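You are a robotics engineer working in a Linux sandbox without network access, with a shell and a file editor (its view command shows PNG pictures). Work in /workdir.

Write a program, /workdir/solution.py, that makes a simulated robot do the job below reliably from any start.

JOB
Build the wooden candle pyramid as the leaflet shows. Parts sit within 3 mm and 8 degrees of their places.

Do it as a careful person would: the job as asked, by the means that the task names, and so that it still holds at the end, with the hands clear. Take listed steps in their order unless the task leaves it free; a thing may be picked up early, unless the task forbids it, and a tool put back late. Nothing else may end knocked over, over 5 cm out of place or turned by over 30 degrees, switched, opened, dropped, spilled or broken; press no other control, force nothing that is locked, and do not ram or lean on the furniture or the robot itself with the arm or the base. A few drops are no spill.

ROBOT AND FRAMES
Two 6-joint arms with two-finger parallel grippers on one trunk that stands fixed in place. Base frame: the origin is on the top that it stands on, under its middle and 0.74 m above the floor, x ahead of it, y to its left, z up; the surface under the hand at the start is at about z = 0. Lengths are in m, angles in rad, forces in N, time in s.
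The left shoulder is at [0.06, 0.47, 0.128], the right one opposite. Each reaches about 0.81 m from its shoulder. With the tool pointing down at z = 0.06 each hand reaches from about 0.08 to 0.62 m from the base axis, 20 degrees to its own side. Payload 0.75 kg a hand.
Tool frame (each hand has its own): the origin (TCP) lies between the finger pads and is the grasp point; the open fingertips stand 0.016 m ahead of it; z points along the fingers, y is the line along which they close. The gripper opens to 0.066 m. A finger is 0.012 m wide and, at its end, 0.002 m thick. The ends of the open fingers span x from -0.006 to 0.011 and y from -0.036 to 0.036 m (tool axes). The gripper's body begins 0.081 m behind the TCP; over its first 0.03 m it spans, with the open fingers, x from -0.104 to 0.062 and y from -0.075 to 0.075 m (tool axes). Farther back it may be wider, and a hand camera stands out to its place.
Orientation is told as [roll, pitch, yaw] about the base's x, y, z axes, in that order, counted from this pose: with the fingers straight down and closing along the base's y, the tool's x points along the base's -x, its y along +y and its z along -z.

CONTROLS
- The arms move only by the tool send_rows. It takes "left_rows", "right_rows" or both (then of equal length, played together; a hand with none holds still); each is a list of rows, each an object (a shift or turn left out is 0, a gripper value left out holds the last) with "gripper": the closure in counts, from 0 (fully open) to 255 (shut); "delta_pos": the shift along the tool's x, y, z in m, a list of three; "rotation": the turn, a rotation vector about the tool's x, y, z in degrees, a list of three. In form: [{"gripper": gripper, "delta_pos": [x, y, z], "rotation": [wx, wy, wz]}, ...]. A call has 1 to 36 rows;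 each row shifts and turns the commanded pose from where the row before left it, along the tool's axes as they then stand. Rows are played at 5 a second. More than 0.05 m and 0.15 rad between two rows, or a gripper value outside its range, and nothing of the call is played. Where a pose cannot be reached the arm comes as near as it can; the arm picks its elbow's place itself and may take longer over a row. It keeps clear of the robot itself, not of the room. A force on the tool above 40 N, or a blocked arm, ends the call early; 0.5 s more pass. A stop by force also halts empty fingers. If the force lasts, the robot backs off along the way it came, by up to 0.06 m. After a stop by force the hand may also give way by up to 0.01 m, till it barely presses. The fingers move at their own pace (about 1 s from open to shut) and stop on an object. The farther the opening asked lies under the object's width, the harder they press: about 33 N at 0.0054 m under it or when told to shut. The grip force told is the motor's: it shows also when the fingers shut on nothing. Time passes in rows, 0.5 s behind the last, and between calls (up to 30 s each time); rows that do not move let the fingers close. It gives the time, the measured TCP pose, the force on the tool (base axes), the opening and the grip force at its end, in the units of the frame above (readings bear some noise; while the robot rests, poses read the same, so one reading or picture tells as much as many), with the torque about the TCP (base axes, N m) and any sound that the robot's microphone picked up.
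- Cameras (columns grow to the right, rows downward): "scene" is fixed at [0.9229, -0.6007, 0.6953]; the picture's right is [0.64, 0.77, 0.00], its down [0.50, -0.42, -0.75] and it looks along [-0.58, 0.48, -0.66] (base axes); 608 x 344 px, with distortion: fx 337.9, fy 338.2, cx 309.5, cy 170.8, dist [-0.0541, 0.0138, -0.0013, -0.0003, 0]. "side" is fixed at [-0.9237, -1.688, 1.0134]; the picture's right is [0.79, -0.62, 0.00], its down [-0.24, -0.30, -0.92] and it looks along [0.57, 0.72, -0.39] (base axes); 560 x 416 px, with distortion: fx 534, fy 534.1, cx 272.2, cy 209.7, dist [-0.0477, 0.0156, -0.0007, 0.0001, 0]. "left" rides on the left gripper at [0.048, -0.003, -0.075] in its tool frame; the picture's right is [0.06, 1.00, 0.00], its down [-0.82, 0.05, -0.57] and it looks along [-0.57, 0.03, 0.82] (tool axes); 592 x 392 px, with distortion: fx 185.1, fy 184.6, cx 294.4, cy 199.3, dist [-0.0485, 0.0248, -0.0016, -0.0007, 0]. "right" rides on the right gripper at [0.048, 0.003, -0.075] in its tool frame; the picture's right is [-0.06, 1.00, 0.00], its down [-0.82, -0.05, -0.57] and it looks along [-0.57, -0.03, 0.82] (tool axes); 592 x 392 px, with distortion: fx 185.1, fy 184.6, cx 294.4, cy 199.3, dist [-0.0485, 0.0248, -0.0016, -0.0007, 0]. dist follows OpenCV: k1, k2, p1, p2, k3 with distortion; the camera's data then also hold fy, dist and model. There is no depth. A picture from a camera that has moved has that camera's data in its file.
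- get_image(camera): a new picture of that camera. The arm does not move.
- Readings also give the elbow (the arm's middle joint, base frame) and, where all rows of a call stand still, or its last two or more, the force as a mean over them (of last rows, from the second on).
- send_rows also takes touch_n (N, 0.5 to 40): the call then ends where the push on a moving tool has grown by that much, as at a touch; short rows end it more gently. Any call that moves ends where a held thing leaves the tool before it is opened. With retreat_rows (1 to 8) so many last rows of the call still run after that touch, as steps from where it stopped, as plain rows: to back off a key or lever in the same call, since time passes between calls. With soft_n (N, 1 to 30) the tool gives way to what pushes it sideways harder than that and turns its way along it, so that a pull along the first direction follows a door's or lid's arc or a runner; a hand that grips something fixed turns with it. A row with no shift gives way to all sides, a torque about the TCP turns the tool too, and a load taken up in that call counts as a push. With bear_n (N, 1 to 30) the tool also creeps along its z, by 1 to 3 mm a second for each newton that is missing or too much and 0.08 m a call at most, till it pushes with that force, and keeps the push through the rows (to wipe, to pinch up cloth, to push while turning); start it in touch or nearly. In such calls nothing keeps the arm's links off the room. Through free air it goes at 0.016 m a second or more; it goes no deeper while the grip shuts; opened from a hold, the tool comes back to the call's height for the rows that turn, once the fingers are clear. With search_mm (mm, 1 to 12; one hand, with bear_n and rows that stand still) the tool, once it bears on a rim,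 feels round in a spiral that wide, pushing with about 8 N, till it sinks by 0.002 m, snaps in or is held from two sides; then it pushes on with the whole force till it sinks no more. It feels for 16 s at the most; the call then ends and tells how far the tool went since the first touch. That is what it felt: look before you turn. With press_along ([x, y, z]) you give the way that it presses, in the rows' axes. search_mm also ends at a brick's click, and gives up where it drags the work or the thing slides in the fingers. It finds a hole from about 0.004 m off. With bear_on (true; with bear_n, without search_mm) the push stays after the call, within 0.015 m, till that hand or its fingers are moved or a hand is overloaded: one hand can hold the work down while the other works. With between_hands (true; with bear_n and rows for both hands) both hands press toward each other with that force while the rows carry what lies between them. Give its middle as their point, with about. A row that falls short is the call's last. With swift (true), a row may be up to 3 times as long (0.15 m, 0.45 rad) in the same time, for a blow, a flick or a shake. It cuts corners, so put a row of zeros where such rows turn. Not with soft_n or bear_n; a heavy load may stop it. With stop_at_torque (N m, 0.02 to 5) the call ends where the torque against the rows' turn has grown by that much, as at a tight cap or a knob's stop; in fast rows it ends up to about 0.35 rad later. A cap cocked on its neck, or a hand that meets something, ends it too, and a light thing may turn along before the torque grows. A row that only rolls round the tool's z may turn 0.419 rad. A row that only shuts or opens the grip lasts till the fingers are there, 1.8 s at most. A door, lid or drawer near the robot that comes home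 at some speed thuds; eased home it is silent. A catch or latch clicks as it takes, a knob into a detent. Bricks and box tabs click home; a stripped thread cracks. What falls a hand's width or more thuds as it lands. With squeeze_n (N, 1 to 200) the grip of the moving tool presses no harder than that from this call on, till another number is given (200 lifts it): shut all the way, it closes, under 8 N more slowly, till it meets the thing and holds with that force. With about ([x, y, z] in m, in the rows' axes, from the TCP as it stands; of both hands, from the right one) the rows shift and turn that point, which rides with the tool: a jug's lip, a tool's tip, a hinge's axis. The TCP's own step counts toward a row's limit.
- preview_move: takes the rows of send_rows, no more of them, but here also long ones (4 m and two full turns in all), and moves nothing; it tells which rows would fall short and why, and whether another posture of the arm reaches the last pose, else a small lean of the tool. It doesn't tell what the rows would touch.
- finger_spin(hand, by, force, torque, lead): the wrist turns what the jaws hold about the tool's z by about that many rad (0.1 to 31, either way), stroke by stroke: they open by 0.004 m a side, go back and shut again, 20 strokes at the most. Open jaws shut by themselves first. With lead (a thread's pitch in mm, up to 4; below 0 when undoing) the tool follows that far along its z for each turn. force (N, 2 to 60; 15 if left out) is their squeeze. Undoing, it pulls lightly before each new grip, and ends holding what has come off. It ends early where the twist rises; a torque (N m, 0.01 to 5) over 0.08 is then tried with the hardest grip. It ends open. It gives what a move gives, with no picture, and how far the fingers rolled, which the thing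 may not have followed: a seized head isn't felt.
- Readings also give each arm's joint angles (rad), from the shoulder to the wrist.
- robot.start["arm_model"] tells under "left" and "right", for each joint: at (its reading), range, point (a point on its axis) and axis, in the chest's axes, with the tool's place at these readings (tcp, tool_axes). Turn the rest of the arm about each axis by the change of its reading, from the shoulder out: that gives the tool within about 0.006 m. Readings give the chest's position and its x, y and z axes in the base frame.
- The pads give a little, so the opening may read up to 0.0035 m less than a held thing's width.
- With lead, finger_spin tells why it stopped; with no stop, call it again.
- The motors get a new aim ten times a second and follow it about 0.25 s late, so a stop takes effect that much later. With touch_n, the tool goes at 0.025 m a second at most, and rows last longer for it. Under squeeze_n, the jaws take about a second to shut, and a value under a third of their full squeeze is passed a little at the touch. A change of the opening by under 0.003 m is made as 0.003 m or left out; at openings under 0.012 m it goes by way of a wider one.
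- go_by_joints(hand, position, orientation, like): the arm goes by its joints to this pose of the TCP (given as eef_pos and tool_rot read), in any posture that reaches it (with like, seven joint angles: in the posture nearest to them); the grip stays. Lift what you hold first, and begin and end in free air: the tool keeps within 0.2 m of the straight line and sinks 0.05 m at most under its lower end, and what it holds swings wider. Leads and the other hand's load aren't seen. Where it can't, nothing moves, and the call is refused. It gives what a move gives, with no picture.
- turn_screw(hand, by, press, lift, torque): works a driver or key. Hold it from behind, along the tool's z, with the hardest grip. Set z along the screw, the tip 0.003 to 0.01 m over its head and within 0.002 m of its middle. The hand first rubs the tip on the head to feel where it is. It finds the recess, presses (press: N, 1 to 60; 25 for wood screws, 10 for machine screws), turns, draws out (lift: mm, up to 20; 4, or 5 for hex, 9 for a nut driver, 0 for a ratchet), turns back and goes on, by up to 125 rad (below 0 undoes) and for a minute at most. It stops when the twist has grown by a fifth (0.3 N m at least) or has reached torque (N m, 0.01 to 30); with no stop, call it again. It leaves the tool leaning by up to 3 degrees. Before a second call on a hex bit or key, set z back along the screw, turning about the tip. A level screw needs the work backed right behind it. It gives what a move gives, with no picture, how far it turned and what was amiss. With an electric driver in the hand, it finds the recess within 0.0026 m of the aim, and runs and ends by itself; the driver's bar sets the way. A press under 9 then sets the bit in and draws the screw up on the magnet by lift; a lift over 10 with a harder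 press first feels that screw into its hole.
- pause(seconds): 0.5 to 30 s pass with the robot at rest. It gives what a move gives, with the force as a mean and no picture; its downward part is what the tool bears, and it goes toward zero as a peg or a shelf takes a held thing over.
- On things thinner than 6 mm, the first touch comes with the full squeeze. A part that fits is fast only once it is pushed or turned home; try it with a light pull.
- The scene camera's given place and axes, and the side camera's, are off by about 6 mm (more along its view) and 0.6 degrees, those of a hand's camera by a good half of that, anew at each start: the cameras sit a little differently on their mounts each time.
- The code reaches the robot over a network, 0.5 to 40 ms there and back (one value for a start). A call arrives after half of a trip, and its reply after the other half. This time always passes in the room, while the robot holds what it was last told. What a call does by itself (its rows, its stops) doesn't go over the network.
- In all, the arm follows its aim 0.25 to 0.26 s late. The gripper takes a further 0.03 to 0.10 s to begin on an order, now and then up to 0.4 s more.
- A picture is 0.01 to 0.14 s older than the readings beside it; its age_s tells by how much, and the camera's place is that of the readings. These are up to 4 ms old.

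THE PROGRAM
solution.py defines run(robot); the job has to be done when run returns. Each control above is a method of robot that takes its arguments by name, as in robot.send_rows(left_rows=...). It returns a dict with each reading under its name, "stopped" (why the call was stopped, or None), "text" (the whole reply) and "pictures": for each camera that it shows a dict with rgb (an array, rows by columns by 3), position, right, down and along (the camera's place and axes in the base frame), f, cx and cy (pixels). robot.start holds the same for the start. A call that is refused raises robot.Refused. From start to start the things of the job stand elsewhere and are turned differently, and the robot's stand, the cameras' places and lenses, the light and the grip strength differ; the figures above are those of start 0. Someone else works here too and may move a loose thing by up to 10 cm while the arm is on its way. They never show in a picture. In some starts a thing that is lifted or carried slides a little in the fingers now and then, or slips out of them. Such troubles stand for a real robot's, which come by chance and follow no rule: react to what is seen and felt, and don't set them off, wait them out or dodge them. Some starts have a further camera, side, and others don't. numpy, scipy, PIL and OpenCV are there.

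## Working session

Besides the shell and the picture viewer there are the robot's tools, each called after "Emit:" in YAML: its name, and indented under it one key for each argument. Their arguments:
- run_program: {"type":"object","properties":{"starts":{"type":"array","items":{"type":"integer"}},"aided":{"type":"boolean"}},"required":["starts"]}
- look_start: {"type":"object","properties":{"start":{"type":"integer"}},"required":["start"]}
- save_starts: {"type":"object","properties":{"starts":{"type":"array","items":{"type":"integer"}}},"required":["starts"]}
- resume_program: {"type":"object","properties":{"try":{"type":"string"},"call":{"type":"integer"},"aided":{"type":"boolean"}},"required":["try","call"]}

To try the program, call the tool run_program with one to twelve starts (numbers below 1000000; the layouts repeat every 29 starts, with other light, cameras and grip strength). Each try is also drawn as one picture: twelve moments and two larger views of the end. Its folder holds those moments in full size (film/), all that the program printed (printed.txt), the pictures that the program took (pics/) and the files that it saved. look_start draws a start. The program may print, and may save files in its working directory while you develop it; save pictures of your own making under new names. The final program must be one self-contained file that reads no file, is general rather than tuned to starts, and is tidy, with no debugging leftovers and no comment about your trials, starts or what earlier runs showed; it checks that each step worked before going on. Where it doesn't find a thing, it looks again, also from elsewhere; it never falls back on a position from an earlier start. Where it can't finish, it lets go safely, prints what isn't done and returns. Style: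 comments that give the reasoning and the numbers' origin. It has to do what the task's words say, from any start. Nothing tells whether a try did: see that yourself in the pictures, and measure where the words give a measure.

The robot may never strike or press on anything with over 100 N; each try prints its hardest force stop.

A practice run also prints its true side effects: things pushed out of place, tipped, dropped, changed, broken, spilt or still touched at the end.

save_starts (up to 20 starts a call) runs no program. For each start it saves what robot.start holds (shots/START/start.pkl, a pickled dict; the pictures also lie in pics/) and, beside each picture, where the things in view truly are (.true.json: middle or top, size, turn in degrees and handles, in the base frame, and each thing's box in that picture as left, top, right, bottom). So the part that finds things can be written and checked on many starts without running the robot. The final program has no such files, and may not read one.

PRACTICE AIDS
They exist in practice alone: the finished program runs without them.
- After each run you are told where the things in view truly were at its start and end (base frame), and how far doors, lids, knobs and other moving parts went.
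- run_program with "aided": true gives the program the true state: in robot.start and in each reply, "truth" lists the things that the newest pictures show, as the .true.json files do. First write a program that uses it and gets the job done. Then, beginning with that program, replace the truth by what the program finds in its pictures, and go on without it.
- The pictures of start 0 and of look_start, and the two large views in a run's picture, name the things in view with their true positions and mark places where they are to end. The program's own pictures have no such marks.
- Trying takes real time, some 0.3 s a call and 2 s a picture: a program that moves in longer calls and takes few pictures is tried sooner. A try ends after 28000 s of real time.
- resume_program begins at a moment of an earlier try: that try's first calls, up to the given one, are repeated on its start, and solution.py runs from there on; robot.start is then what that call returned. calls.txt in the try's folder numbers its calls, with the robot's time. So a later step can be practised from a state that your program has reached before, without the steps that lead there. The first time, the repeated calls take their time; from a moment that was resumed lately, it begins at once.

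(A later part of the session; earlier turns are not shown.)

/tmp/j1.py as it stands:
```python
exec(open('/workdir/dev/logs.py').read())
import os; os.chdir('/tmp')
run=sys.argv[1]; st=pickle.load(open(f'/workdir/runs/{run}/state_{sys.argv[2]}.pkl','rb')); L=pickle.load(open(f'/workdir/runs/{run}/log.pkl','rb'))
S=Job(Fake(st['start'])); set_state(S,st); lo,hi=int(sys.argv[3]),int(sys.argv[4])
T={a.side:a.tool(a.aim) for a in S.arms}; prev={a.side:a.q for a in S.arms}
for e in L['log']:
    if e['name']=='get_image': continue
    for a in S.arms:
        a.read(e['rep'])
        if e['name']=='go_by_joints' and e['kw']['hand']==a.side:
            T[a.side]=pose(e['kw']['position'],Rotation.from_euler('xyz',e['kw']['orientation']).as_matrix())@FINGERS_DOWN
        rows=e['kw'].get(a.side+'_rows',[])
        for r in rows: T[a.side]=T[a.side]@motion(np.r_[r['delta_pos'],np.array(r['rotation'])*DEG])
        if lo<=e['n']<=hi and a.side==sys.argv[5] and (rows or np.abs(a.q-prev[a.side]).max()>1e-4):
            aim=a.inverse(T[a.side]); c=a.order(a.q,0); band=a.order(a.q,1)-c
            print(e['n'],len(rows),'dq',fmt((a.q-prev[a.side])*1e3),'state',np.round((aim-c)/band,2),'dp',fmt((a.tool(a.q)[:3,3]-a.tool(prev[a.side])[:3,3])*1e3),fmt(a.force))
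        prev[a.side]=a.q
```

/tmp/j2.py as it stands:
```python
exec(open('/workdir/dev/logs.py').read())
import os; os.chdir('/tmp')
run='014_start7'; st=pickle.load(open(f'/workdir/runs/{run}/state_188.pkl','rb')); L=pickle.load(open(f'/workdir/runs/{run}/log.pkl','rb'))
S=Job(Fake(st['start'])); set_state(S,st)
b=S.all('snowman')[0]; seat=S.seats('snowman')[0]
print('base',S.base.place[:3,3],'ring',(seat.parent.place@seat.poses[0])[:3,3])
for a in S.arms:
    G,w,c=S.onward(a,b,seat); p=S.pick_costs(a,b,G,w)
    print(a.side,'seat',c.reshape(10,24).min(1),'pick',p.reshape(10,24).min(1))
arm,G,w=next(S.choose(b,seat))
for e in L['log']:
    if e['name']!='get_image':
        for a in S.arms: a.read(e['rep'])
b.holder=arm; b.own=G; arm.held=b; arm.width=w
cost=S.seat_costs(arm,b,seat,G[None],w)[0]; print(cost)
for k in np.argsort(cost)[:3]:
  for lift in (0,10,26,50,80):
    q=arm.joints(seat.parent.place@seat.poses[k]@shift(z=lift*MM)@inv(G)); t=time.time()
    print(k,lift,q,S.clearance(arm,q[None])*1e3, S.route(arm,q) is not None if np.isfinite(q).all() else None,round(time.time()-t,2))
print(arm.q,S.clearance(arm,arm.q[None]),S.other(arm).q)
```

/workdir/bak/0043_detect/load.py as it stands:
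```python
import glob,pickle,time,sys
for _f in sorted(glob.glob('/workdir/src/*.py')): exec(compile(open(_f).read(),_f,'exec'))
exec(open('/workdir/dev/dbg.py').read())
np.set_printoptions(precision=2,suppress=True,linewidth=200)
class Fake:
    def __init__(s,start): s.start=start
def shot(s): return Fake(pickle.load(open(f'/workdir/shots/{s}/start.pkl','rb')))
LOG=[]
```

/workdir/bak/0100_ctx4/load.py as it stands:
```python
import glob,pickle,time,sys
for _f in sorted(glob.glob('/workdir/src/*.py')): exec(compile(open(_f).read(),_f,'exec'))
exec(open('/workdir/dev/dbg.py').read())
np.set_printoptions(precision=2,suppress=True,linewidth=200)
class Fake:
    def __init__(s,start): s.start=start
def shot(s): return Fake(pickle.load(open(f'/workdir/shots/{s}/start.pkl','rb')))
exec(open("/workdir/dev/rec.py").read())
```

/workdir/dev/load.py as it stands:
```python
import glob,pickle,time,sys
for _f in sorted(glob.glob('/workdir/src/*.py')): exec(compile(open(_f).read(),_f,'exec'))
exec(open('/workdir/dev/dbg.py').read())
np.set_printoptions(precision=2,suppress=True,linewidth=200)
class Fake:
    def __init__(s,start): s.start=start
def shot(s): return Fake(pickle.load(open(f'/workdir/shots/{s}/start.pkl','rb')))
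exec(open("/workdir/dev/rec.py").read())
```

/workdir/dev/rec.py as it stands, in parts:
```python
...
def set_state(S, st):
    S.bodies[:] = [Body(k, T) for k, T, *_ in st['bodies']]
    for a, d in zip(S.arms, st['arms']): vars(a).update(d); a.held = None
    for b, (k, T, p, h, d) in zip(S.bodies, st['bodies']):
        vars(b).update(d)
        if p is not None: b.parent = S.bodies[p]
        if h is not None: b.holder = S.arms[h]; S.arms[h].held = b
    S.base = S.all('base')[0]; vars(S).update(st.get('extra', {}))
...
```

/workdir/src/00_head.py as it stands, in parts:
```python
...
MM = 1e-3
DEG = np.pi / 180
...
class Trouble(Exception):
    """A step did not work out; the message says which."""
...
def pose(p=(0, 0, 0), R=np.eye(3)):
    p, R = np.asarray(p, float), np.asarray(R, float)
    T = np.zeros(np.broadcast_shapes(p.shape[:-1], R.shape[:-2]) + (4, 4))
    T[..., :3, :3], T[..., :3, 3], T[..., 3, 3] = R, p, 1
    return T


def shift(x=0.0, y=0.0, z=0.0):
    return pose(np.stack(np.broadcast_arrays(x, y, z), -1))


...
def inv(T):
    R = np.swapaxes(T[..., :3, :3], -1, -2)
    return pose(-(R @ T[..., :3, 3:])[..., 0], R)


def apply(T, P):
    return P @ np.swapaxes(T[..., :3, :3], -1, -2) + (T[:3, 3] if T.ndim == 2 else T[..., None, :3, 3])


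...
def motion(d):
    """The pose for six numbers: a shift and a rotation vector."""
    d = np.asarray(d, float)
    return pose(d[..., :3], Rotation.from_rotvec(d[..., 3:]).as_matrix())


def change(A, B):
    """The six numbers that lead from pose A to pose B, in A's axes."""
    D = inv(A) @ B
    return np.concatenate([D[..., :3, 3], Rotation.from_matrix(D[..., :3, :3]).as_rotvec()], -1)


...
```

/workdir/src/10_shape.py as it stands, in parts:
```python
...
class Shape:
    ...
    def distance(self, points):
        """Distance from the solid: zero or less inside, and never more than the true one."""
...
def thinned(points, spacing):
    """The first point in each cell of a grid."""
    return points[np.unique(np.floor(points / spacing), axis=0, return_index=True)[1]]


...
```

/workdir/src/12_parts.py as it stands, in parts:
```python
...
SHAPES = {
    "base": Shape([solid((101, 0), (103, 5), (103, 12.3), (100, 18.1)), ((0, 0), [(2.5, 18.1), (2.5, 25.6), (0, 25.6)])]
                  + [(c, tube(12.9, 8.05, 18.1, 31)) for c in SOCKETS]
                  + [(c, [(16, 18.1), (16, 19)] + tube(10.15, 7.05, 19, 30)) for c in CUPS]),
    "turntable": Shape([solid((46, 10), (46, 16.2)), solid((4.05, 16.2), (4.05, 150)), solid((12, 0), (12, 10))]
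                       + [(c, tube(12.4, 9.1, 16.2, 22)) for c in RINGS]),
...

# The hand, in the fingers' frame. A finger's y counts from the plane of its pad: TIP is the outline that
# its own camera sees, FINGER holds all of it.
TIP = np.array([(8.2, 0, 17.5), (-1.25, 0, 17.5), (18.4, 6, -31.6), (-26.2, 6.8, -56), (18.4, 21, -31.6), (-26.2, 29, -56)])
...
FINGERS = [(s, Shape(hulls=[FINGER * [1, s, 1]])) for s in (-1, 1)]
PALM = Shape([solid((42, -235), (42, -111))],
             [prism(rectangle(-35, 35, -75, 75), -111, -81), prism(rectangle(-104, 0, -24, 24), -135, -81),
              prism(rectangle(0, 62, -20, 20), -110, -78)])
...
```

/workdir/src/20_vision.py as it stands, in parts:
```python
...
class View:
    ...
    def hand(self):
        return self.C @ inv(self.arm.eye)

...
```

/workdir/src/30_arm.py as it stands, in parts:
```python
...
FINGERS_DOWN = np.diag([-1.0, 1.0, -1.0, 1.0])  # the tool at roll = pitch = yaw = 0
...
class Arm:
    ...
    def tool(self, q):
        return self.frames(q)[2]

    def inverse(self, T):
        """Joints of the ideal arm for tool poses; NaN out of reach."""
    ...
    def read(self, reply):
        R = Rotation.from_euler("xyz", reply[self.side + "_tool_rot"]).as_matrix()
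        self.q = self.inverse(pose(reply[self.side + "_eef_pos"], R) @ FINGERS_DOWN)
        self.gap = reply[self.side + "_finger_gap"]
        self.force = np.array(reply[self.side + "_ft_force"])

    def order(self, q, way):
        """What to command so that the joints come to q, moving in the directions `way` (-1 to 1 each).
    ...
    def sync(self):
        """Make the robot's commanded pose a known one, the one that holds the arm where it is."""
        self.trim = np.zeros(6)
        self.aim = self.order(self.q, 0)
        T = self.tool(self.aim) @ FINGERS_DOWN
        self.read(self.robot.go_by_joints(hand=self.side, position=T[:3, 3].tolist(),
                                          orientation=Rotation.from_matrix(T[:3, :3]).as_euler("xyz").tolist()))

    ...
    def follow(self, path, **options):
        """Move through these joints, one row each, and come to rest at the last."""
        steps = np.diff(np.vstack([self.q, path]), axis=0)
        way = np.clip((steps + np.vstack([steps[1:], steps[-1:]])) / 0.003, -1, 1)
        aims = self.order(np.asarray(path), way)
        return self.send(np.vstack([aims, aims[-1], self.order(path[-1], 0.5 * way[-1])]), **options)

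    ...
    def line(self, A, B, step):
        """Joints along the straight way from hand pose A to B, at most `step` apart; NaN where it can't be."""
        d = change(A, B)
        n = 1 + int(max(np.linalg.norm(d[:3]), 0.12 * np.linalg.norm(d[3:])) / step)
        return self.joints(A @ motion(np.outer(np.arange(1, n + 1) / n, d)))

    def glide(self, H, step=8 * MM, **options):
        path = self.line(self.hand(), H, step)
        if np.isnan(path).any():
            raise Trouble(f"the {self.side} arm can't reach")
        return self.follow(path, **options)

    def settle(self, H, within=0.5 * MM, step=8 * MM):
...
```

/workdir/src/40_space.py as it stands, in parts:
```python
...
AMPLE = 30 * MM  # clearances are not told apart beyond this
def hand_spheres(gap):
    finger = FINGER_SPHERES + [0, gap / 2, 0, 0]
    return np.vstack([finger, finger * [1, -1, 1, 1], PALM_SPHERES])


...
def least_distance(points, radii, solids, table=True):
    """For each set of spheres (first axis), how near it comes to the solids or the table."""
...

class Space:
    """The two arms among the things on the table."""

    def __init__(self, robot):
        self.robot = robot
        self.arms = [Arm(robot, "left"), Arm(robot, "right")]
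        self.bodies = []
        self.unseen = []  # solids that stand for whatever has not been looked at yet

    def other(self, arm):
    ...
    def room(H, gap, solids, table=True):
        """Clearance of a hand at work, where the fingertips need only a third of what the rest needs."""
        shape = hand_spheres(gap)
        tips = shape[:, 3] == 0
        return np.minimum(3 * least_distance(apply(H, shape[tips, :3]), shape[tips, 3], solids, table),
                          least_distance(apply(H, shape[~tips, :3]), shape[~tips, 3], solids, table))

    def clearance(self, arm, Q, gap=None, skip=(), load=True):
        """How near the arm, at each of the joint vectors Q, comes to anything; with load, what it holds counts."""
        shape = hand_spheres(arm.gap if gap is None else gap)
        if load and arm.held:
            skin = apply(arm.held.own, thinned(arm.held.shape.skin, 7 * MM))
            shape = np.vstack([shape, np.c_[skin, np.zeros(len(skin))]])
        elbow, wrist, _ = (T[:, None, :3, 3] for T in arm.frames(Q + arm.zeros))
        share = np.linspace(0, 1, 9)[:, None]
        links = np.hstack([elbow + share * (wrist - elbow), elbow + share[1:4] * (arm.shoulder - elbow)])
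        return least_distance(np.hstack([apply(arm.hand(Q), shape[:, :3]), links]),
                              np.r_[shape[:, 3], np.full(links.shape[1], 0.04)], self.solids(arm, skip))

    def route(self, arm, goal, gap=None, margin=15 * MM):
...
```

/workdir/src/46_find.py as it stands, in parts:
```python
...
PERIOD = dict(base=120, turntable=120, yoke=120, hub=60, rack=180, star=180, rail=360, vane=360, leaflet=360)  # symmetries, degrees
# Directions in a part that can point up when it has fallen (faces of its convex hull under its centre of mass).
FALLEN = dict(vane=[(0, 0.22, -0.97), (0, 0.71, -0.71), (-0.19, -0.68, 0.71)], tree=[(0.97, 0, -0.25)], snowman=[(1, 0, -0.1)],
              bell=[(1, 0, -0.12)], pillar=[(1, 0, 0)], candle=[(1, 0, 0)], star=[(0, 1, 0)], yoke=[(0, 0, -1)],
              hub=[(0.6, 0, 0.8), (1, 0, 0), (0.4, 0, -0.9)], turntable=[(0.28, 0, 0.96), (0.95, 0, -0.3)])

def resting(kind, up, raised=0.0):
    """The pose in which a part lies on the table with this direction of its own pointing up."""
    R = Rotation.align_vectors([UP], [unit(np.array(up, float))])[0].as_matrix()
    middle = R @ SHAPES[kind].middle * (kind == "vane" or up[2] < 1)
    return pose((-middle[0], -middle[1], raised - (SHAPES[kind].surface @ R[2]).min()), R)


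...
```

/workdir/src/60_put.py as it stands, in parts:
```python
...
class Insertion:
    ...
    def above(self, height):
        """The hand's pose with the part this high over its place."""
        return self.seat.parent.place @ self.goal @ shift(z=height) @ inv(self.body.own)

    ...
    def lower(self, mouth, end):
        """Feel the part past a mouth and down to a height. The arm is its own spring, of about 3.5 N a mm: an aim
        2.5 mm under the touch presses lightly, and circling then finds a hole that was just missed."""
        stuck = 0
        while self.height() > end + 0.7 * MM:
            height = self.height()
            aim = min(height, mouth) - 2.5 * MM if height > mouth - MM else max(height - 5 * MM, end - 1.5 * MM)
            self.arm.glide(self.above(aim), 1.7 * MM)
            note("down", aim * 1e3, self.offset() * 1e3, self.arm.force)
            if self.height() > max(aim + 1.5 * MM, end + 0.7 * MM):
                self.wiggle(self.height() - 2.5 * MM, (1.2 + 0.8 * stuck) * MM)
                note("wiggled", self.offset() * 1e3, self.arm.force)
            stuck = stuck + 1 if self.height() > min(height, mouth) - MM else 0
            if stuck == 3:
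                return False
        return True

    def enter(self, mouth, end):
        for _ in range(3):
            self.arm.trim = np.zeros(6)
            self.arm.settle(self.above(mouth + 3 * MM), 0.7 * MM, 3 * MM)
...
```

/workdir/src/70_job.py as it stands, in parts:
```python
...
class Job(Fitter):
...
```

View /workdir/runs/017_start7/film.png

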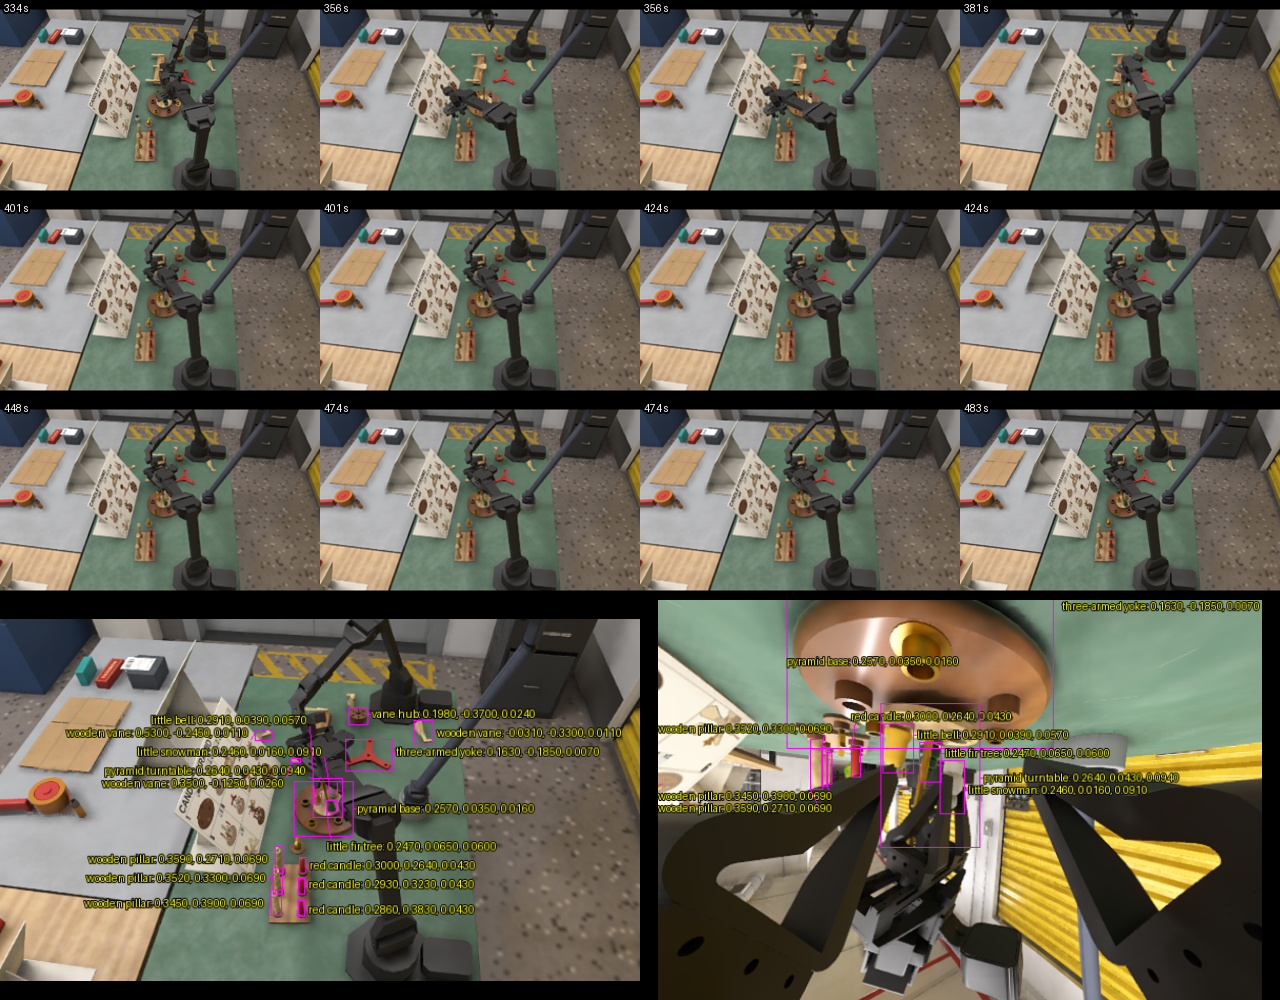

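```bash
cd /workdir; python3 - <<'E'
p='src/40_space.py'; s=open(p).read()
s=s.replace('''class Space:
    """The two arms''','''class Field:
    """A distance function as a table over a box (its lowest and highest corner), AMPLE beyond."""

    CELL = 2 * MM

    def __init__(self, distance, low, high):
        self.low = low - AMPLE - self.CELL
        grid = np.stack(np.meshgrid(*map(np.arange, self.low, high + AMPLE + 2 * self.CELL, [self.CELL] * 3), indexing="ij"), -1)
        self.table = distance(grid.reshape(-1, 3)).reshape(grid.shape[:3]).astype(np.float32)

    def __call__(self, P):
        cell = np.clip(((P - self.low) / self.CELL + 0.5).astype(np.int32), 0, np.array(self.table.shape) - 1)
        return self.table[cell[..., 0], cell[..., 1], cell[..., 2]]


PALM_FIELD = Field(PALM.distance, *PALM.corners[[0, -1]])
SHANK_FIELD = Field(lambda P: np.maximum(FINGERS[1][1].distance(P), P[:, 2] + 12 * MM), *FINGERS[1][1].corners[[0, -1]])
SLIM = {SHAPES[kind]: thinned(SHAPES[kind].skin, 7 * MM) for kind in FALLEN}


def slim_distance(H, gap, solids):
    """The parts are slim enough to pass between the spheres, so their points are measured against the hand too."""
    best, middle = np.full(len(H), AMPLE), (H @ shift(z=-0.11))[:, :3, 3]
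    for shape, T in solids:
        if shape in SLIM:
            near = np.flatnonzero(np.linalg.norm(middle - apply(T, shape.middle), axis=1) < 0.135 + AMPLE + shape.radius)
            if len(near):
                P = apply(inv(H[near]) @ T, SLIM[shape])
                best[near] = np.minimum(best[near], PALM_FIELD(P).min(1) - MM)
                P[..., 1] = np.abs(P[..., 1]) - gap / 2
                best[near] = np.minimum(best[near], SHANK_FIELD(P).min(1) - MM)
    return best


class Space:
    """The two arms''')
s=s.replace('''        return np.minimum(3 * least_distance(apply(H, shape[tips, :3]), shape[tips, 3], solids, table),
                          least_distance(apply(H, shape[~tips, :3]), shape[~tips, 3], solids, table))
''','''        return np.min([3 * least_distance(apply(H, shape[tips, :3]), shape[tips, 3], solids, table),
                       least_distance(apply(H, shape[~tips, :3]), shape[~tips, 3], solids, table), slim_distance(H, gap, solids)], 0)
''')
s=s.replace('''        shape = hand_spheres(arm.gap if gap is None else gap)
        if load and arm.held:
            skin = apply(arm.held.own, thinned(arm.held.shape.skin, 7 * MM))
''','''        gap = arm.gap if gap is None else gap
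        shape, H, solids = hand_spheres(gap), arm.hand(Q), self.solids(arm, skip)
        if load and arm.held:
            skin = apply(arm.held.own, SLIM[arm.held.shape])
''')
s=s.replace('''        return least_distance(np.hstack([apply(arm.hand(Q), shape[:, :3]), links]),
                              np.r_[shape[:, 3], np.full(links.shape[1], 0.04)], self.solids(arm, skip))
''','''        return np.minimum(slim_distance(H, gap, solids), least_distance(
            np.hstack([apply(H, shape[:, :3]), links]), np.r_[shape[:, 3], np.full(links.shape[1], 0.04)], solids))
''')
open(p,'w').write(s)
# FALLEN moves to the parts
p='src/46_find.py'; s=open(p).read()
i=s.index('# Directions in a part that can point up'); j=s.index('\n\ndef resting')
blk=s[i:j]; s=s[:i]+s[j:]; open(p,'w').write(s)
p='src/12_parts.py'; s=open(p).read()
s=s.replace('\n# The hand, in the fingers',blk+'\n# The hand, in the fingers'); open(p,'w').write(s)
E
time python3 /tmp/j2.py; cat /tmp/f1.py
```

```text
base [0.26 0.03 0.  ] ring [0.25 0.01 0.03]
left seat [2.    inf  inf  inf  inf  inf 2.08 1.53 1.49 1.72] pick [1.35 1.26 1.17 1.06 1.04 1.15 1.28 1.41 2.21  inf]
right seat [1.86  inf  inf  inf  inf  inf 1.33 1.26 1.38 1.59] pick [ inf  inf  inf  inf  inf  inf  inf 1.96 1.84  inf]
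[1.69 1.35 1.35 2.39  inf  inf  inf  inf  inf  inf  inf  inf  inf  inf  inf  inf  inf  inf  inf  inf  inf  inf  inf 2.39]
2 0 [-1.44  0.76  1.1   0.67  1.62 -2.06] [0.] True 0.79
2 10 [-1.44  0.75  1.09  0.67  1.64 -2.04] [4.1] True 0.8
2 26 [-1.44  0.73  1.07  0.67  1.68 -2.02] [14.] True 0.82
2 50 [-1.44  0.71  1.02  0.67  1.73 -1.98] [14.] True 0.7
2 80 [-1.44  0.7   0.95  0.68  1.8  -1.93] [14.] True 0.6
1 0 [-1.45  0.64  1.33  0.74  1.4  -1.94] [0.] True 0.94
1 10 [-1.45  0.63  1.32  0.74  1.42 -1.92] [4.1] True 0.83
1 26 [-1.45  0.61  1.29  0.73  1.45 -1.9 ] [11.] True 0.79
1 50 [-1.45  0.58  1.26  0.73  1.5  -1.86] [11.] True 0.72
1 80 [-1.45  0.55  1.2   0.72  1.57 -1.8 ] [11.] True 0.64
0 0 [-1.46  0.53  1.52  0.81  1.18 -1.82] [0.] True 0.69
0 10 [-1.46  0.51  1.51  0.8   1.2  -1.8 ] [4.1] True 0.64
0 26 [-1.46  0.49  1.49  0.79  1.23 -1.77] [9.] True 0.71
0 50 [-1.46  0.46  1.46  0.78  1.28 -1.72] [9.] True 0.59
0 80 [-1.46  0.43  1.4   0.76  1.34 -1.66] [9.] True 0.51
[-0.74  0.31  1.7   0.03  0.98  0.06] [0.02] [ 0.35 -0.4   1.87  0.03  1.66 -0.01]
exec(open('/workdir/dev/logs.py').read())
import os; os.chdir('/tmp')
for s in range(int(sys.argv[1]),29,2):
    S=Planner(shot(s)); S.bodies+=truth_bodies(get_truth(s)); S.base=base=S.all('base')[0]; L,R=S.arms; t=time.time()
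    S.bodies.append(Body('leaflet',shift(max(0.43,base.own[0,3]+.14),base.own[1,3]+.04)))
    out=[]
    def do(b,seat):
        ch=S.choose(b,seat)
        if not ch:
            G,w,c,f=grasps(b.kind); out.append(b.kind[:2].upper()+'!(%s|%s)'%(''.join(a.side[0] for a in S.arms if np.isfinite(S.pick_costs(a,b,G,w)).any()),''.join(a.side[0] for a in S.arms if np.isfinite(S.seat_costs(a,b,seat,G[f],w[0])).any()))); k=0
        else:
            c,arm,G,w=ch[0]; k=S.seat_costs(arm,b,seat,G[None],w)[0].argmin(); out.append('%s%s%.1f/%.0f'%(b.kind[:2],arm.side[0].upper(),c,lean(G@FINGERS_DOWN)/DEG))
        b.parent=seat.parent; b.own=seat.poses[k]; b.seated=True
    far=lambda par,Ts:sorted(range(3),key=lambda k:-np.linalg.norm((par.place@Ts[k])[:2,3]-L.shoulder[:2]))
    tt=S.all('turntable')
    if not tt or len(S.bodies)<15: print(s,'incomplete'); continue
    tt=tt[0]; do(tt,Seat(base,shift(z=.0181)@BEARINGS,7.5)); d=L.shoulder-base.own[:3,3]; tt.own=shift(z=.0181)@turn(2,np.arctan2(d[1],d[0])-heading(base.own)+float(sys.argv[2])*DEG)
    Ts=[shift(*c*MM,.0162) for c in RINGS]
    for k in far(tt,Ts): do(S.all(('bell','tree','snowman')[k])[0],Seat(tt,Ts[k]@BEARINGS,6))
    for kind,C in(('pillar',SOCKETS),('candle',CUPS)):
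        Ts=[shift(*c*MM,.0182) for c in C]
        for k in far(base,Ts):
            b=min((b for b in S.all(kind) if not b.seated),key=lambda b:np.linalg.norm(b.own[:2,3]-L.shoulder[:2])); do(b,Seat(base,Ts[k]@BEARINGS,13))
    do(S.all('yoke')[0],Seat(base,shift(z=.1268)@turn(2,np.arange(3)*120*DEG),42))
    hub=S.all('hub')[0]; do(hub,Seat(tt,shift(z=.132)@BEARINGS,20))
    v=Body('vane',np.eye(4)); G,w,c,f=grasps('vane'); seat=Seat(hub,BEARINGS@shift(.021,0,.038),18)
    out+=[''.join('#' if np.isfinite(x) else '.' for x in S.seat_costs(a,v,seat,G[f],w[0]).min(0)) for a in S.arms]
    print(s,' '.join(out),'%.0fs'%(time.time()-t),flush=True)
real	0m12.605s
user	0m12.345s
sys	0m0.252s
```

```bash
cd /workdir; python3 - <<'E'
p='src/30_arm.py'; s=open(p).read()
s=s.replace('''    def glide(self, H, step=8 * MM, **options):
        path = self.line(self.hand(), H, step)
        if np.isnan(path).any():
            raise Trouble(f"the {self.side} arm can't reach")
        return self.follow(path, **options)
''','''    def glide(self, H, step=8 * MM, slack=7 * MM):
        """Go straight to H. In free air the hand ends within 4 mm of it; more than `slack` means that it is held up."""
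        path = self.line(self.hand(), H, step)
        if np.isnan(path).any():
            raise Trouble(f"the {self.side} arm can't reach")
        if not self.follow(path) or np.linalg.norm(self.hand()[:3, 3] - H[:3, 3]) > slack:
            self.sync()
            raise Trouble(f"the {self.side} hand is held up")
''')
s=s.replace("        return True\n\n\n\n    def follow","        return True\n\n    def follow")
open(p,'w').write(s)
p='src/60_put.py'; s=open(p).read()
s=s.replace("self.arm.glide(self.above(aim), 1.7 * MM)","self.arm.glide(self.above(aim), 1.7 * MM, 12 * MM)")
open(p,'w').write(s)
E
cat > show <<'E'
#!/bin/bash
# show RUN [regex]
cut -c1-4,10- /workdir/runs/$1/notes.txt | grep -E "${2:-.}" | cut -c1-${3:-170}
E
chmod +x show; ./cfg 014_start7 188 9
```

```text
(no output)
```

Emit:
resume_program:
  try: "014_start7"
  call: 188

```text
start 7: the program ran to its end; ended at 859 s after 287 calls; force stops 0; side effects: none; picture: runs/018_start7/film.png
truly, at the start (base frame, m): pyramid base middle [0.257, 0.036, 0.016], turned -88.0 degrees; wooden pillar middle [0.345, 0.39, 0.069], turned -83.0 degrees; red candle middle [0.286, 0.383, 0.043], turned -83.0 degrees; wooden pillar middle [0.352, 0.33, 0.069], turned -83.0 degrees; red candle middle [0.293, 0.323, 0.043], turned -83.0 degrees; wooden pillar middle [0.359, 0.271, 0.069], turned -83.0 degrees; red candle middle [0.3, 0.264, 0.043], turned -83.0 degrees; pyramid turntable middle [0.176, 0.347, 0.075], turned 112.0 degrees; little fir tree middle [0.457, 0.421, 0.026], turned 72.0 degrees; little snowman middle [0.393, 0.168, 0.026], turned 17.0 degrees; little bell middle [0.2, 0.439, 0.024], turned -169.0 degrees; three-armed yoke middle [0.163, -0.185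, 0.007], turned -61.0 degrees; vane hub middle [0.198, -0.37, 0.024], turned 36.0 degrees; wooden vane middle [0.35, -0.125, 0.026], turned 0.0 degrees; wooden vane middle [-0.031, -0.33, 0.011], turned -69.0 degrees; wooden vane middle [0.53, -0.245, 0.011], turned 43.0 degrees
truly, at the end (base frame, m): pyramid base middle [0.257, 0.035, 0.016], turned -88.0 degrees; wooden pillar middle [0.225, -0.025, 0.079], turned -148.0 degrees; red candle middle [0.301, -0.035, 0.053], turned -162.0 degrees; wooden pillar middle [0.325, 0.038, 0.079], turned -175.0 degrees; red candle middle [0.174, 0.033, 0.053], turned -43.0 degrees; wooden pillar middle [0.221, 0.093, 0.079], turned -132.0 degrees; red candle middle [0.297, 0.108, 0.053], turned -163.0 degrees; pyramid turntable middle [0.257, 0.035, 0.093], turned 92.0 degrees; little fir tree middle [0.242, 0.06, 0.06], turned 29.0 degrees; little snowman middle [0.243, 0.009, 0.06], turned 30.0 degrees; little bell middle [0.287, 0.036, 0.058], turned 164.0 degrees; three-armed yoke middle [0.174, -0.171, 0.007], turned -61.0 degrees; vane hub middle [0.198, -0.37, 0.024], turned 36.0 degrees; wooden vane middle [0.35, -0.125, 0.026], turned 0.0 degrees; wooden vane middle [-0.031, -0.33, 0.011], turned -69.0 degrees; wooden vane middle [0.53, -0.245, 0.011], turned 43.0 degrees
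Traceback (most recent call last):
  File "solution.py", line 1827, in run
    S.step(kind); checkpoint(S, kind)
    ~~~~~~^^^^^^
  File "solution.py", line 1727, in step
    self.mount(body, seat)
    ~~~~~~~~~~^^^^^^^^^^^^
  File "solution.py", line 1694, in mount
    self.insert(body, seat)
    ~~~~~~~~~~~^^^^^^^^^^^^
  File "solution.py", line 1684, in insert
    if self.travel(arm, arm.joints(insertion.above(seat.depth + 20 * MM))):
       ~~~~~~~~~~~^^^^^^^^^^^^^^^^^^^^^^^^^^^^^^^^^^^^^^^^^^^^^^^^^^^^^^^^
  File "solution.py", line 934, in travel
    raise Trouble(f"the {arm.side} arm was stopped on its way")
<run_path>.Trouble: the right arm was stopped on its way
real 466 pics 51 moves 389 cpu 28 calls 475
```

```bash
cd /workdir; ./show 018_start7 'pick|shut|insert|down|wigg|SEAT|CHECK|STOP|SHORT|SOUND|meet'
```

```text
188 CHECKPOINT resumed
188 pick snowman left 40 [0.0 0.0 20.2]
201 shut 21.2 23.2
206 insert snowman left 1.27 [-1.5 0.6 1.3 0.8 1.5 -1.9]
217 down 3.3 [-0.4 -1.6 5.3 -10.5 -1.6 -0.7] [-0.8 1.5 1.8]
218 wiggled [-0.9 0.1 0.4 -1.1 0.5 3.4] [-0.2 -3.7 -0.9]
225 SEATED snowman [-0.7 -0.0 0.0 0.6 15.7 -10.9]
225 CHECKPOINT snowman
225 pick pillar left 10 [-0.0 0.0 99.3]
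239 shut 14.6 15.8
244 insert pillar left 0.782 [-1.2 0.5 1.1 -0.0 1.4 0.3]
254 down 10.3 [1.2 -0.4 12.2 -0.7 -6.4 1.3] [-0.4 -0.7 2.1]
255 wiggled [1.3 -0.6 9.9 -1.8 -4.5 1.2] [1.3 -0.9 -1.3]
256 down 4.86 [-0.3 -0.2 5.3 -0.2 -2.0 -0.4] [-1.4 4.1 -1.9]
257 down 0.253 [0.9 -0.5 -0.3 -0.2 -2.0 0.1] [-0.4 1.7 2.1]
264 SEATED pillar [0.7 -0.0 0.2 -7.4 0.7 -0.1]
264 CHECKPOINT pillar
264 pick pillar left 20 [-0.0 -0.0 99.8]
279 shut 14.6 15.8
284 insert pillar left 0.816 [-0.9 0.4 1.2 -0.3 1.4 1.2]
295 down 10.3 [2.6 0.4 12.5 1.1 -6.9 -2.5] [5.2 -5.9 5.5]
296 wiggled [-0.4 -0.1 9.7 2.4 -0.7 3.2] [4.7 -4.4 1.2]
297 down 4.67 [0.0 0.4 3.6 1.8 -0.1 3.4] [-2.1 2.8 0.1]
298 down -1.36 [3.2 -0.6 -0.5 -2.5 -7.6 -0.1] [3.6 -2.8 10.0]
305 SEATED pillar [1.2 0.6 -0.4 4.4 0.3 2.7]
305 CHECKPOINT pillar
305 pick pillar left 10 [-0.0 0.0 99.3]
320 shut 14.6 15.8
324 insert pillar left 0.599 [-1.2 0.1 1.7 0.0 1.2 0.1]
335 down 10.3 [4.1 -1.8 12.9 -6.9 -10.3 -1.1] [1.0 -1.2 5.7]
336 wiggled [1.1 -0.6 11.3 -2.7 -6.9 -0.8] [2.2 -4.8 1.1]
337 down 6.34 [0.6 0.2 5.4 0.6 -1.9 -0.4] [-1.2 0.6 -1.0]
338 down 0.397 [-0.0 0.3 0.3 -0.9 -1.0 -0.2] [-1.3 1.2 -0.8]
345 SEATED pillar [-0.6 1.2 -0.0 2.6 9.0 -1.3]
345 CHECKPOINT pillar
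345 pick candle left 10 [-0.0 0.0 55.3]
359 shut 12.6 13.4
363 insert candle left 1.66 [-1.1 0.7 0.9 -0.1 1.4 0.7]
372 down 8.5 [1.2 -0.4 11.4 -0.5 -4.5 1.7] [0.8 -1.3 3.7]
373 wiggled [0.8 0.1 7.9 -0.5 -1.0 -0.4] [4.5 -7.8 1.6]
374 down 2.86 [0.5 -0.4 2.3 -1.5 -2.6 2.4] [4.2 -6.9 2.3]
375 down -1.5 [1.1 -0.0 -0.0 0.5 -7.2 1.4] [1.5 -3.0 7.6]
382 SEATED candle [0.3 0.2 -0.1 -0.3 -1.3 0.1]
382 CHECKPOINT candle
382 pick candle left 20 [-0.0 0.0 55.8]
396 shut 12.6 13.4
400 insert candle left 0.815 [-1.5 0.3 1.5 0.4 1.3 -1.6]
409 down 8.5 [-0.6 -0.6 6.9 -1.7 1.7 -4.5] [0.1 -2.2 2.4]
410 down 1.87 [-0.4 -0.0 0.6 -1.7 4.4 -4.5] [0.500 -0.100 0.400]
417 SEATED candle [0.1 0.3 0.2 -6.7 -8.6 -5.0]
417 CHECKPOINT candle
417 pick candle left 20 [-0.0 0.0 55.8]
431 shut 12.6 13.4
435 insert candle left 0.734 [-0.9 0.2 1.7 -0.3 1.2 1.4]
446 down 8.5 [1.5 0.7 12.0 3.6 -10.1 -1.4] [1.5 -0.7 6.1]
447 wiggled [-0.1 0.3 8.5 -0.3 -0.5 2.5] [2.1 -2.2 -1.0]
448 down 3.53 [0.4 0.3 1.5 1.8 -1.6 -4.2] [2.8 -2.5 2.2]
449 down -1.5 [0.7 0.6 -0.2 -2.5 -7.0 6.5] [0.4 0.2 9.7]
456 SEATED candle [0.3 0.2 0.0 -3.6 -4.0 5.9]
456 CHECKPOINT candle
456 pick yoke right 10 [-19.5 -33.8 9.1]
470 shut 21 21.8
474 STOPPED stopped in row 5 (right hand): the held thing left the tool; the commanded pose is now the measured one
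```

```bash
cd /workdir; ./show 018_start7 | sed -n '/^305 CHECK/,/^345 CHECK/p;/^456 CHECK/,$p'; python3 /tmp/j1.py 018_start7 188 324 338 left
```

```text
305 CHECKPOINT pillar
305 pick pillar left 10 [-0.0 0.0 99.3]
310 track pillar 1 0.574 96.4 [0.1 -0.8 0.2 -1.3 -4.9 -1.0]
313 track pillar 2 0.503 178 [-0.4 0.6 -0.1 2.4 0.8 0.2]
319 at grasp [-0.1 -0.2 0.3 -1.0 -0.7 -5.2]
320 shut 14.6 15.8
323 grip pillar 0.856 0.486 92.8 [0.2 0.1 0.2 3.6 1.7 -0.7]
324 insert pillar left 0.599 [-1.2 0.1 1.7 0.0 1.2 0.1]
328 sight bas 0.60/517 pil 0.47/168 grip [-0.1 0.4 0.2 1.8 -1.7 0.0] parent [0.8 1.2 0.7 -3.9 -7.6 1.3] 
     offset [1.1 -1.1 19.7 0.1 6.0 -3.3]
334 sight bas 0.63/506 pil 0.47/161 grip [-0.0 0.2 0.4 0.9 -1.1 0.0] parent [0.2 -0.7 -0.1 -1.6 -2.5 1.0] 
     offset [-0.4 0.4 16.1 -0.9 0.0 -1.9]
335 down 10.3 [4.1 -1.8 12.9 -6.9 -10.3 -1.1] [1.0 -1.2 5.7]
336 wiggled [1.1 -0.6 11.3 -2.7 -6.9 -0.8] [2.2 -4.8 1.1]
337 down 6.34 [0.6 0.2 5.4 0.6 -1.9 -0.4] [-1.2 0.6 -1.0]
338 down 0.397 [-0.0 0.3 0.3 -0.9 -1.0 -0.2] [-1.3 1.2 -0.8]
340 sight bas 0.63/521 pil 0.51/150 grip [-1.2 1.3 0.2 13.4 12.7 0.0] parent [0.0 -0.2 -0.0 -0.4 -0.9 1.2] 
     offset [-0.9 1.3 0.2 11.2 10.9 -1.5]
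345 sight bas 0.61/478 pil 0.55/160 grip [0.0 0.0 -0.2 -7.6 -0.2 -0.0] parent [-0.1 -0.3 -0.2 -0.0 -0.4 -0.5] 
     offset [-0.6 1.2 -0.0 2.6 9.0 -1.3]
345 SEATED pillar [-0.6 1.2 -0.0 2.6 9.0 -1.3]
345 CHECKPOINT pillar
456 CHECKPOINT candle
456 pick yoke right 10 [-19.5 -33.8 9.1]
460 track yoke 1 0.585 319 [-0.1 0.4 -0.1 3.4 14.1 -1.0]
463 track yoke 2 0.574 518 [-0.3 -0.2 0.1 0.9 -3.0 1.7]
469 at grasp [-0.7 -0.5 -0.4 -1.9 -4.7 -6.2]
470 shut 21 21.8
473 grip yoke 1.14 0.59 135 [0.5 -0.0 0.0 3.5 -3.9 0.6]
474 STOPPED stopped in row 5 (right hand): the held thing left the tool; the commanded pose is now the measured one
324 23 dq [-542.1 153.9 -199.2 -63.2 36.1 349.8] state [-2.08  0.56 -0.15 -0.25  1.47 -2.03] dp [-133.6 -179.5 2.9] [1.6 -2.9 2.2]
325 4 dq [-3.0 11.3 25.0 0.9 -33.3 -2.6] state [-0.74  0.37  0.14 -0.99  0.98 -0.81] dp [-0.9 -0.6 -11.7] [-1.4 3.3 -0.8]
326 0 dq [-0.5 1.6 -1.8 0.5 1.3 -2.7] state [-0.5   0.28  0.39 -1.2   0.62  0.09] dp [-0.000 -0.300 -0.100] [-1.6 1.2 0.1]
329 4 dq [1.0 -8.8 30.9 2.0 -35.6 1.4] state [-1.09 -0.46 -0.21  0.15  2.55 -1.91] dp [0.0 1.8 -5.2] [2.0 -4.0 0.2]
330 3 dq [-0.2 -0.2 -0.2 1.7 4.2 -0.8] state [-1.42  0.26 -1.53 -0.8   3.77 -2.05] dp [-0.1 0.8 0.0] [-0.6 1.2 -1.4]
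331 3 dq [-0.6 0.5 -1.9 -2.1 6.8 -1.5] state [-1.22  0.3  -1.61 -0.79  2.16 -1.82] dp [-0.9 0.5 0.2] [-1.6 3.3 -1.9]
332 3 dq [-0.2 -0.5 -2.8 -0.6 -0.7 -0.0] state [-0.97  0.19 -1.37  0.26  2.35 -1.62] dp [0.2 -0.9 1.1] [-1.6 3.5 -3.1]
335 6 dq [0.6 7.7 2.5 -1.9 -22.1 0.8] state [-1.8   0.52  0.95  0.83  2.02 -2.81] dp [1.4 -3.5 -3.3] [1.0 -1.2 5.7]
336 19 dq [-2.4 -4.3 10.3 3.4 -1.4 -3.7] state [-1.17 -0.24 -0.5  -0.4   2.77 -1.81] dp [-1.4 2.3 -1.5] [2.2 -4.8 1.1]
337 5 dq [0.6 8.6 8.6 0.9 -11.2 0.1] state [-0.85  0.49 -0.46 -1.05  2.04 -1.25] dp [0.3 0.3 -5.9] [-1.2 0.6 -1.0]
338 5 dq [1.1 3.6 13.0 -2.3 -16.4 1.9] state [-1.35  0.63 -0.5  -0.38  1.36 -1.67] dp [-0.2 0.5 -5.1] [-1.3 1.2 -0.8]
```

```bash
cd /workdir; cat > /tmp/j4.py <<'E'
exec(open('/workdir/dev/logs.py').read())
import os; os.chdir('/tmp')
def rows_of(run,state=None):
    L=pickle.load(open(f'/workdir/runs/{run}/log.pkl','rb')); S=Job(Fake(L['start']))
    if state: set_state(S,pickle.load(open(f'/workdir/runs/{run}/state_{state}.pkl','rb')))
    T={a.side:a.tool(a.aim) for a in S.arms}; prev={a.side:a.q for a in S.arms}; out=[]
    for e in L['log']:
        if e['name']=='get_image': continue
        for a in S.arms:
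            a.read(e['rep']); aims=[a.inverse(T[a.side])]
            if e['name']=='go_by_joints' and e['kw']['hand']==a.side:
                T[a.side]=pose(e['kw']['position'],Rotation.from_euler('xyz',e['kw']['orientation']).as_matrix())@FINGERS_DOWN
            rows=e['kw'].get(a.side+'_rows',[])
            for r in rows: T[a.side]=T[a.side]@motion(np.r_[r['delta_pos'],np.array(r['rotation'])*DEG]); aims.append(a.inverse(T[a.side]))
            if len(rows)>2 and not e['rep']['stopped']:
                out.append(dict(run=run,n=e['n'],side=a.side,q=a.q,q0=prev[a.side],aims=np.array(aims),gap=a.gap,f=a.force,T=a.tool(a.q),band=a.order(a.q,1)-a.order(a.q,0),c=a.order(a.q,0)-a.trim))
            prev[a.side]=a.q
    return out
D=rows_of('018_start7',188)+rows_of('014_start7',113)+rows_of('013_start7',81)+sum((rows_of(f'012_start{s}') for s in(3,4,7)),[])
pickle.dump(D,open('/tmp/D.pkl','wb'))
for j in range(6):
    X=[];y=[];idx=[]
    for k,d in enumerate(D):
        A=d['aims'][:,j]
        if len(A)<5 or len(A)==20 or np.abs(d['f'][2])>4.5 or len(A)==37: continue
        dq=d['q'][j]-d['q0'][j]; last=A[-3]-A[max(-7,-len(A))]
        if abs(dq)<0.006 or dq*last<=0 or abs(last)<0.004: continue
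        z=d['T'][:3,2]; out=np.array([np.cos(d['q'][0]),np.sin(d['q'][0]),0])
        X.append([1,np.sign(dq),z@out,d['q'][1],d['q'][2]-1.5,d['side']=='left',np.sin(d['q'][3]),np.sin(d['q'][5])]); y.append((A[-3]-d['c'][j])*1e3); idx.append(k)
    X=np.array(X,float);y=np.array(y); w=np.linalg.lstsq(X,y,rcond=None)[0]; r=y-X@w; r0=y-X[:,:2]@np.linalg.lstsq(X[:,:2],y,rcond=None)[0]
    nb=[(i,i+1) for i in range(len(idx)-1) if idx[i+1]-idx[i]<=3 and np.abs(D[idx[i]]['q']-D[idx[i+1]]['q']).max()<0.15]
    print(j,len(y),np.round(w,1),'sd',r0.std().round(1),r.std().round(1),'autocorr',len(nb),np.corrcoef(r0[np.array(nb)].T)[0,1].round(2),'band',np.mean([D[k]['band'][j] for k in idx]).round(4))
E
python3 /tmp/j4.py
```

```text
0 181 [-1.   2.6  0.8 -0.7 -1.8  0.8 -0.1  0.1] sd 3.1 3.0 autocorr 11 0.55 band 0.0023
1 215 [ 2.4 14.1 -4.7 -2.3 -5.8  0.4 -1.8 -1.9] sd 5.0 4.2 autocorr 52 0.3 band 0.0158
2 209 [ 1.7  7.  -3.4 -4.1 -3.5 -2.4  1.5 -0.4] sd 5.6 5.2 autocorr 60 0.47 band 0.0072
3 114 [ 1.5  2.5 -0.6  0.5  0.3 -1.6  2.   0.2] sd 3.4 3.2 autocorr 17 0.43 band 0.0026
4 229 [ 2.   3.5 -1.1  6.5  6.3  0.8  2.1  0.5] sd 4.7 4.3 autocorr 65 0.54 band 0.0036
5 139 [-3.2  2.   3.5  0.4 -1.1  2.6  2.1 -1.5] sd 5.4 5.0 autocorr 20 0.57 band 0.003
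```

```bash
cd /workdir; cat > /tmp/j5.py <<'E'
exec(open('/workdir/dev/logs.py').read())
D=pickle.load(open('/tmp/D.pkl','rb')); a=Job(shot(7)).arms
for side,arm in zip(('left','right'),a):
  for runs in (('012_start7','013_start7','014_start7','018_start7'),('012_start3',),('012_start4',)):
    E=[d for r in runs for d in D if d['run']==r and d['side']==side and not(r=='014_start7' and d['n']>188) and abs(d['f'][2])<4.5]
    R=np.array([change(arm.tool(d['c']),arm.tool(d['aims'][-1])) for d in E])*1e3
    for k in range(0,len(R),30): print(side,E[k]['run'],E[k]['n'],R[k:k+30].mean(0).round(1),R[k:k+30].std(0).round(1))
E
python3 /tmp/j5.py
```

```text
left 012_start7 3 [ 0.5 -0.2  1.3  0.7  1.4  0.4] [1.5 0.9 1.9 3.5 6.  2.8]
left 013_start7 95 [-0.2 -0.2  1.   2.6 -3.9 -0.3] [1.3 0.9 2.8 4.5 6.5 3.3]
left 014_start7 146 [ 0.2  0.3 -0.5  0.1 -0.2  0.1] [2.1 1.  2.9 4.3 7.7 4.3]
left 018_start7 196 [-0.9  0.3 -0.4 -2.5 -4.3  2.6] [2.6 1.2 2.7 5.1 6.  5.1]
left 018_start7 239 [ 0.  -0.  -1.2 -1.3  0.3 -0.8] [1.3 0.9 3.8 4.6 8.  2.5]
left 018_start7 283 [-0.2 -0.2 -1.3  2.   0.3 -2.6] [1.8 1.4 3.9 6.2 6.6 4.4]
left 018_start7 331 [ 0.4  0.1 -0.9  0.7  2.2 -1.8] [1.6 0.7 3.5 3.2 6.5 1.6]
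left 018_start7 380 [ 0.4 -0.2 -0.8 -1.5  0.1 -1.4] [1.6 1.3 3.  6.4 6.3 3.3]
left 018_start7 428 [-0.6 -0.6 -1.3  1.8 -1.5 -3.7] [1.5 0.8 2.7 5.4 3.3 3.2]
left 012_start3 3 [ 0.3 -0.6  0.7 -0.3  1.3  1.1] [1.4 1.  3.  4.5 4.8 3. ]
left 012_start4 3 [-0.2 -0.2  1.4  0.5  1.9 -0.5] [1.1 0.8 2.  3.7 5.3 2.8]
right 012_start7 4 [ 0.8  0.1  0.7 -1.5  0.5  0.1] [1.6 1.  3.7 5.6 5.5 3.1]
right 018_start7 246 [ 1.  -0.4 -0.3 -0.7 -1.6  0.4] [1.3 1.1 2.3 4.8 7.6 4.2]
right 012_start3 4 [ 0.3 -0.4 -0.  -0.5  1.   1.1] [1.5 1.  2.7 4.1 4.6 3.1]
right 012_start4 4 [ 0.5 -0.1  1.4 -2.   2.1 -0.3] [1.5 1.  3.1 4.7 5.3 3.3]
```

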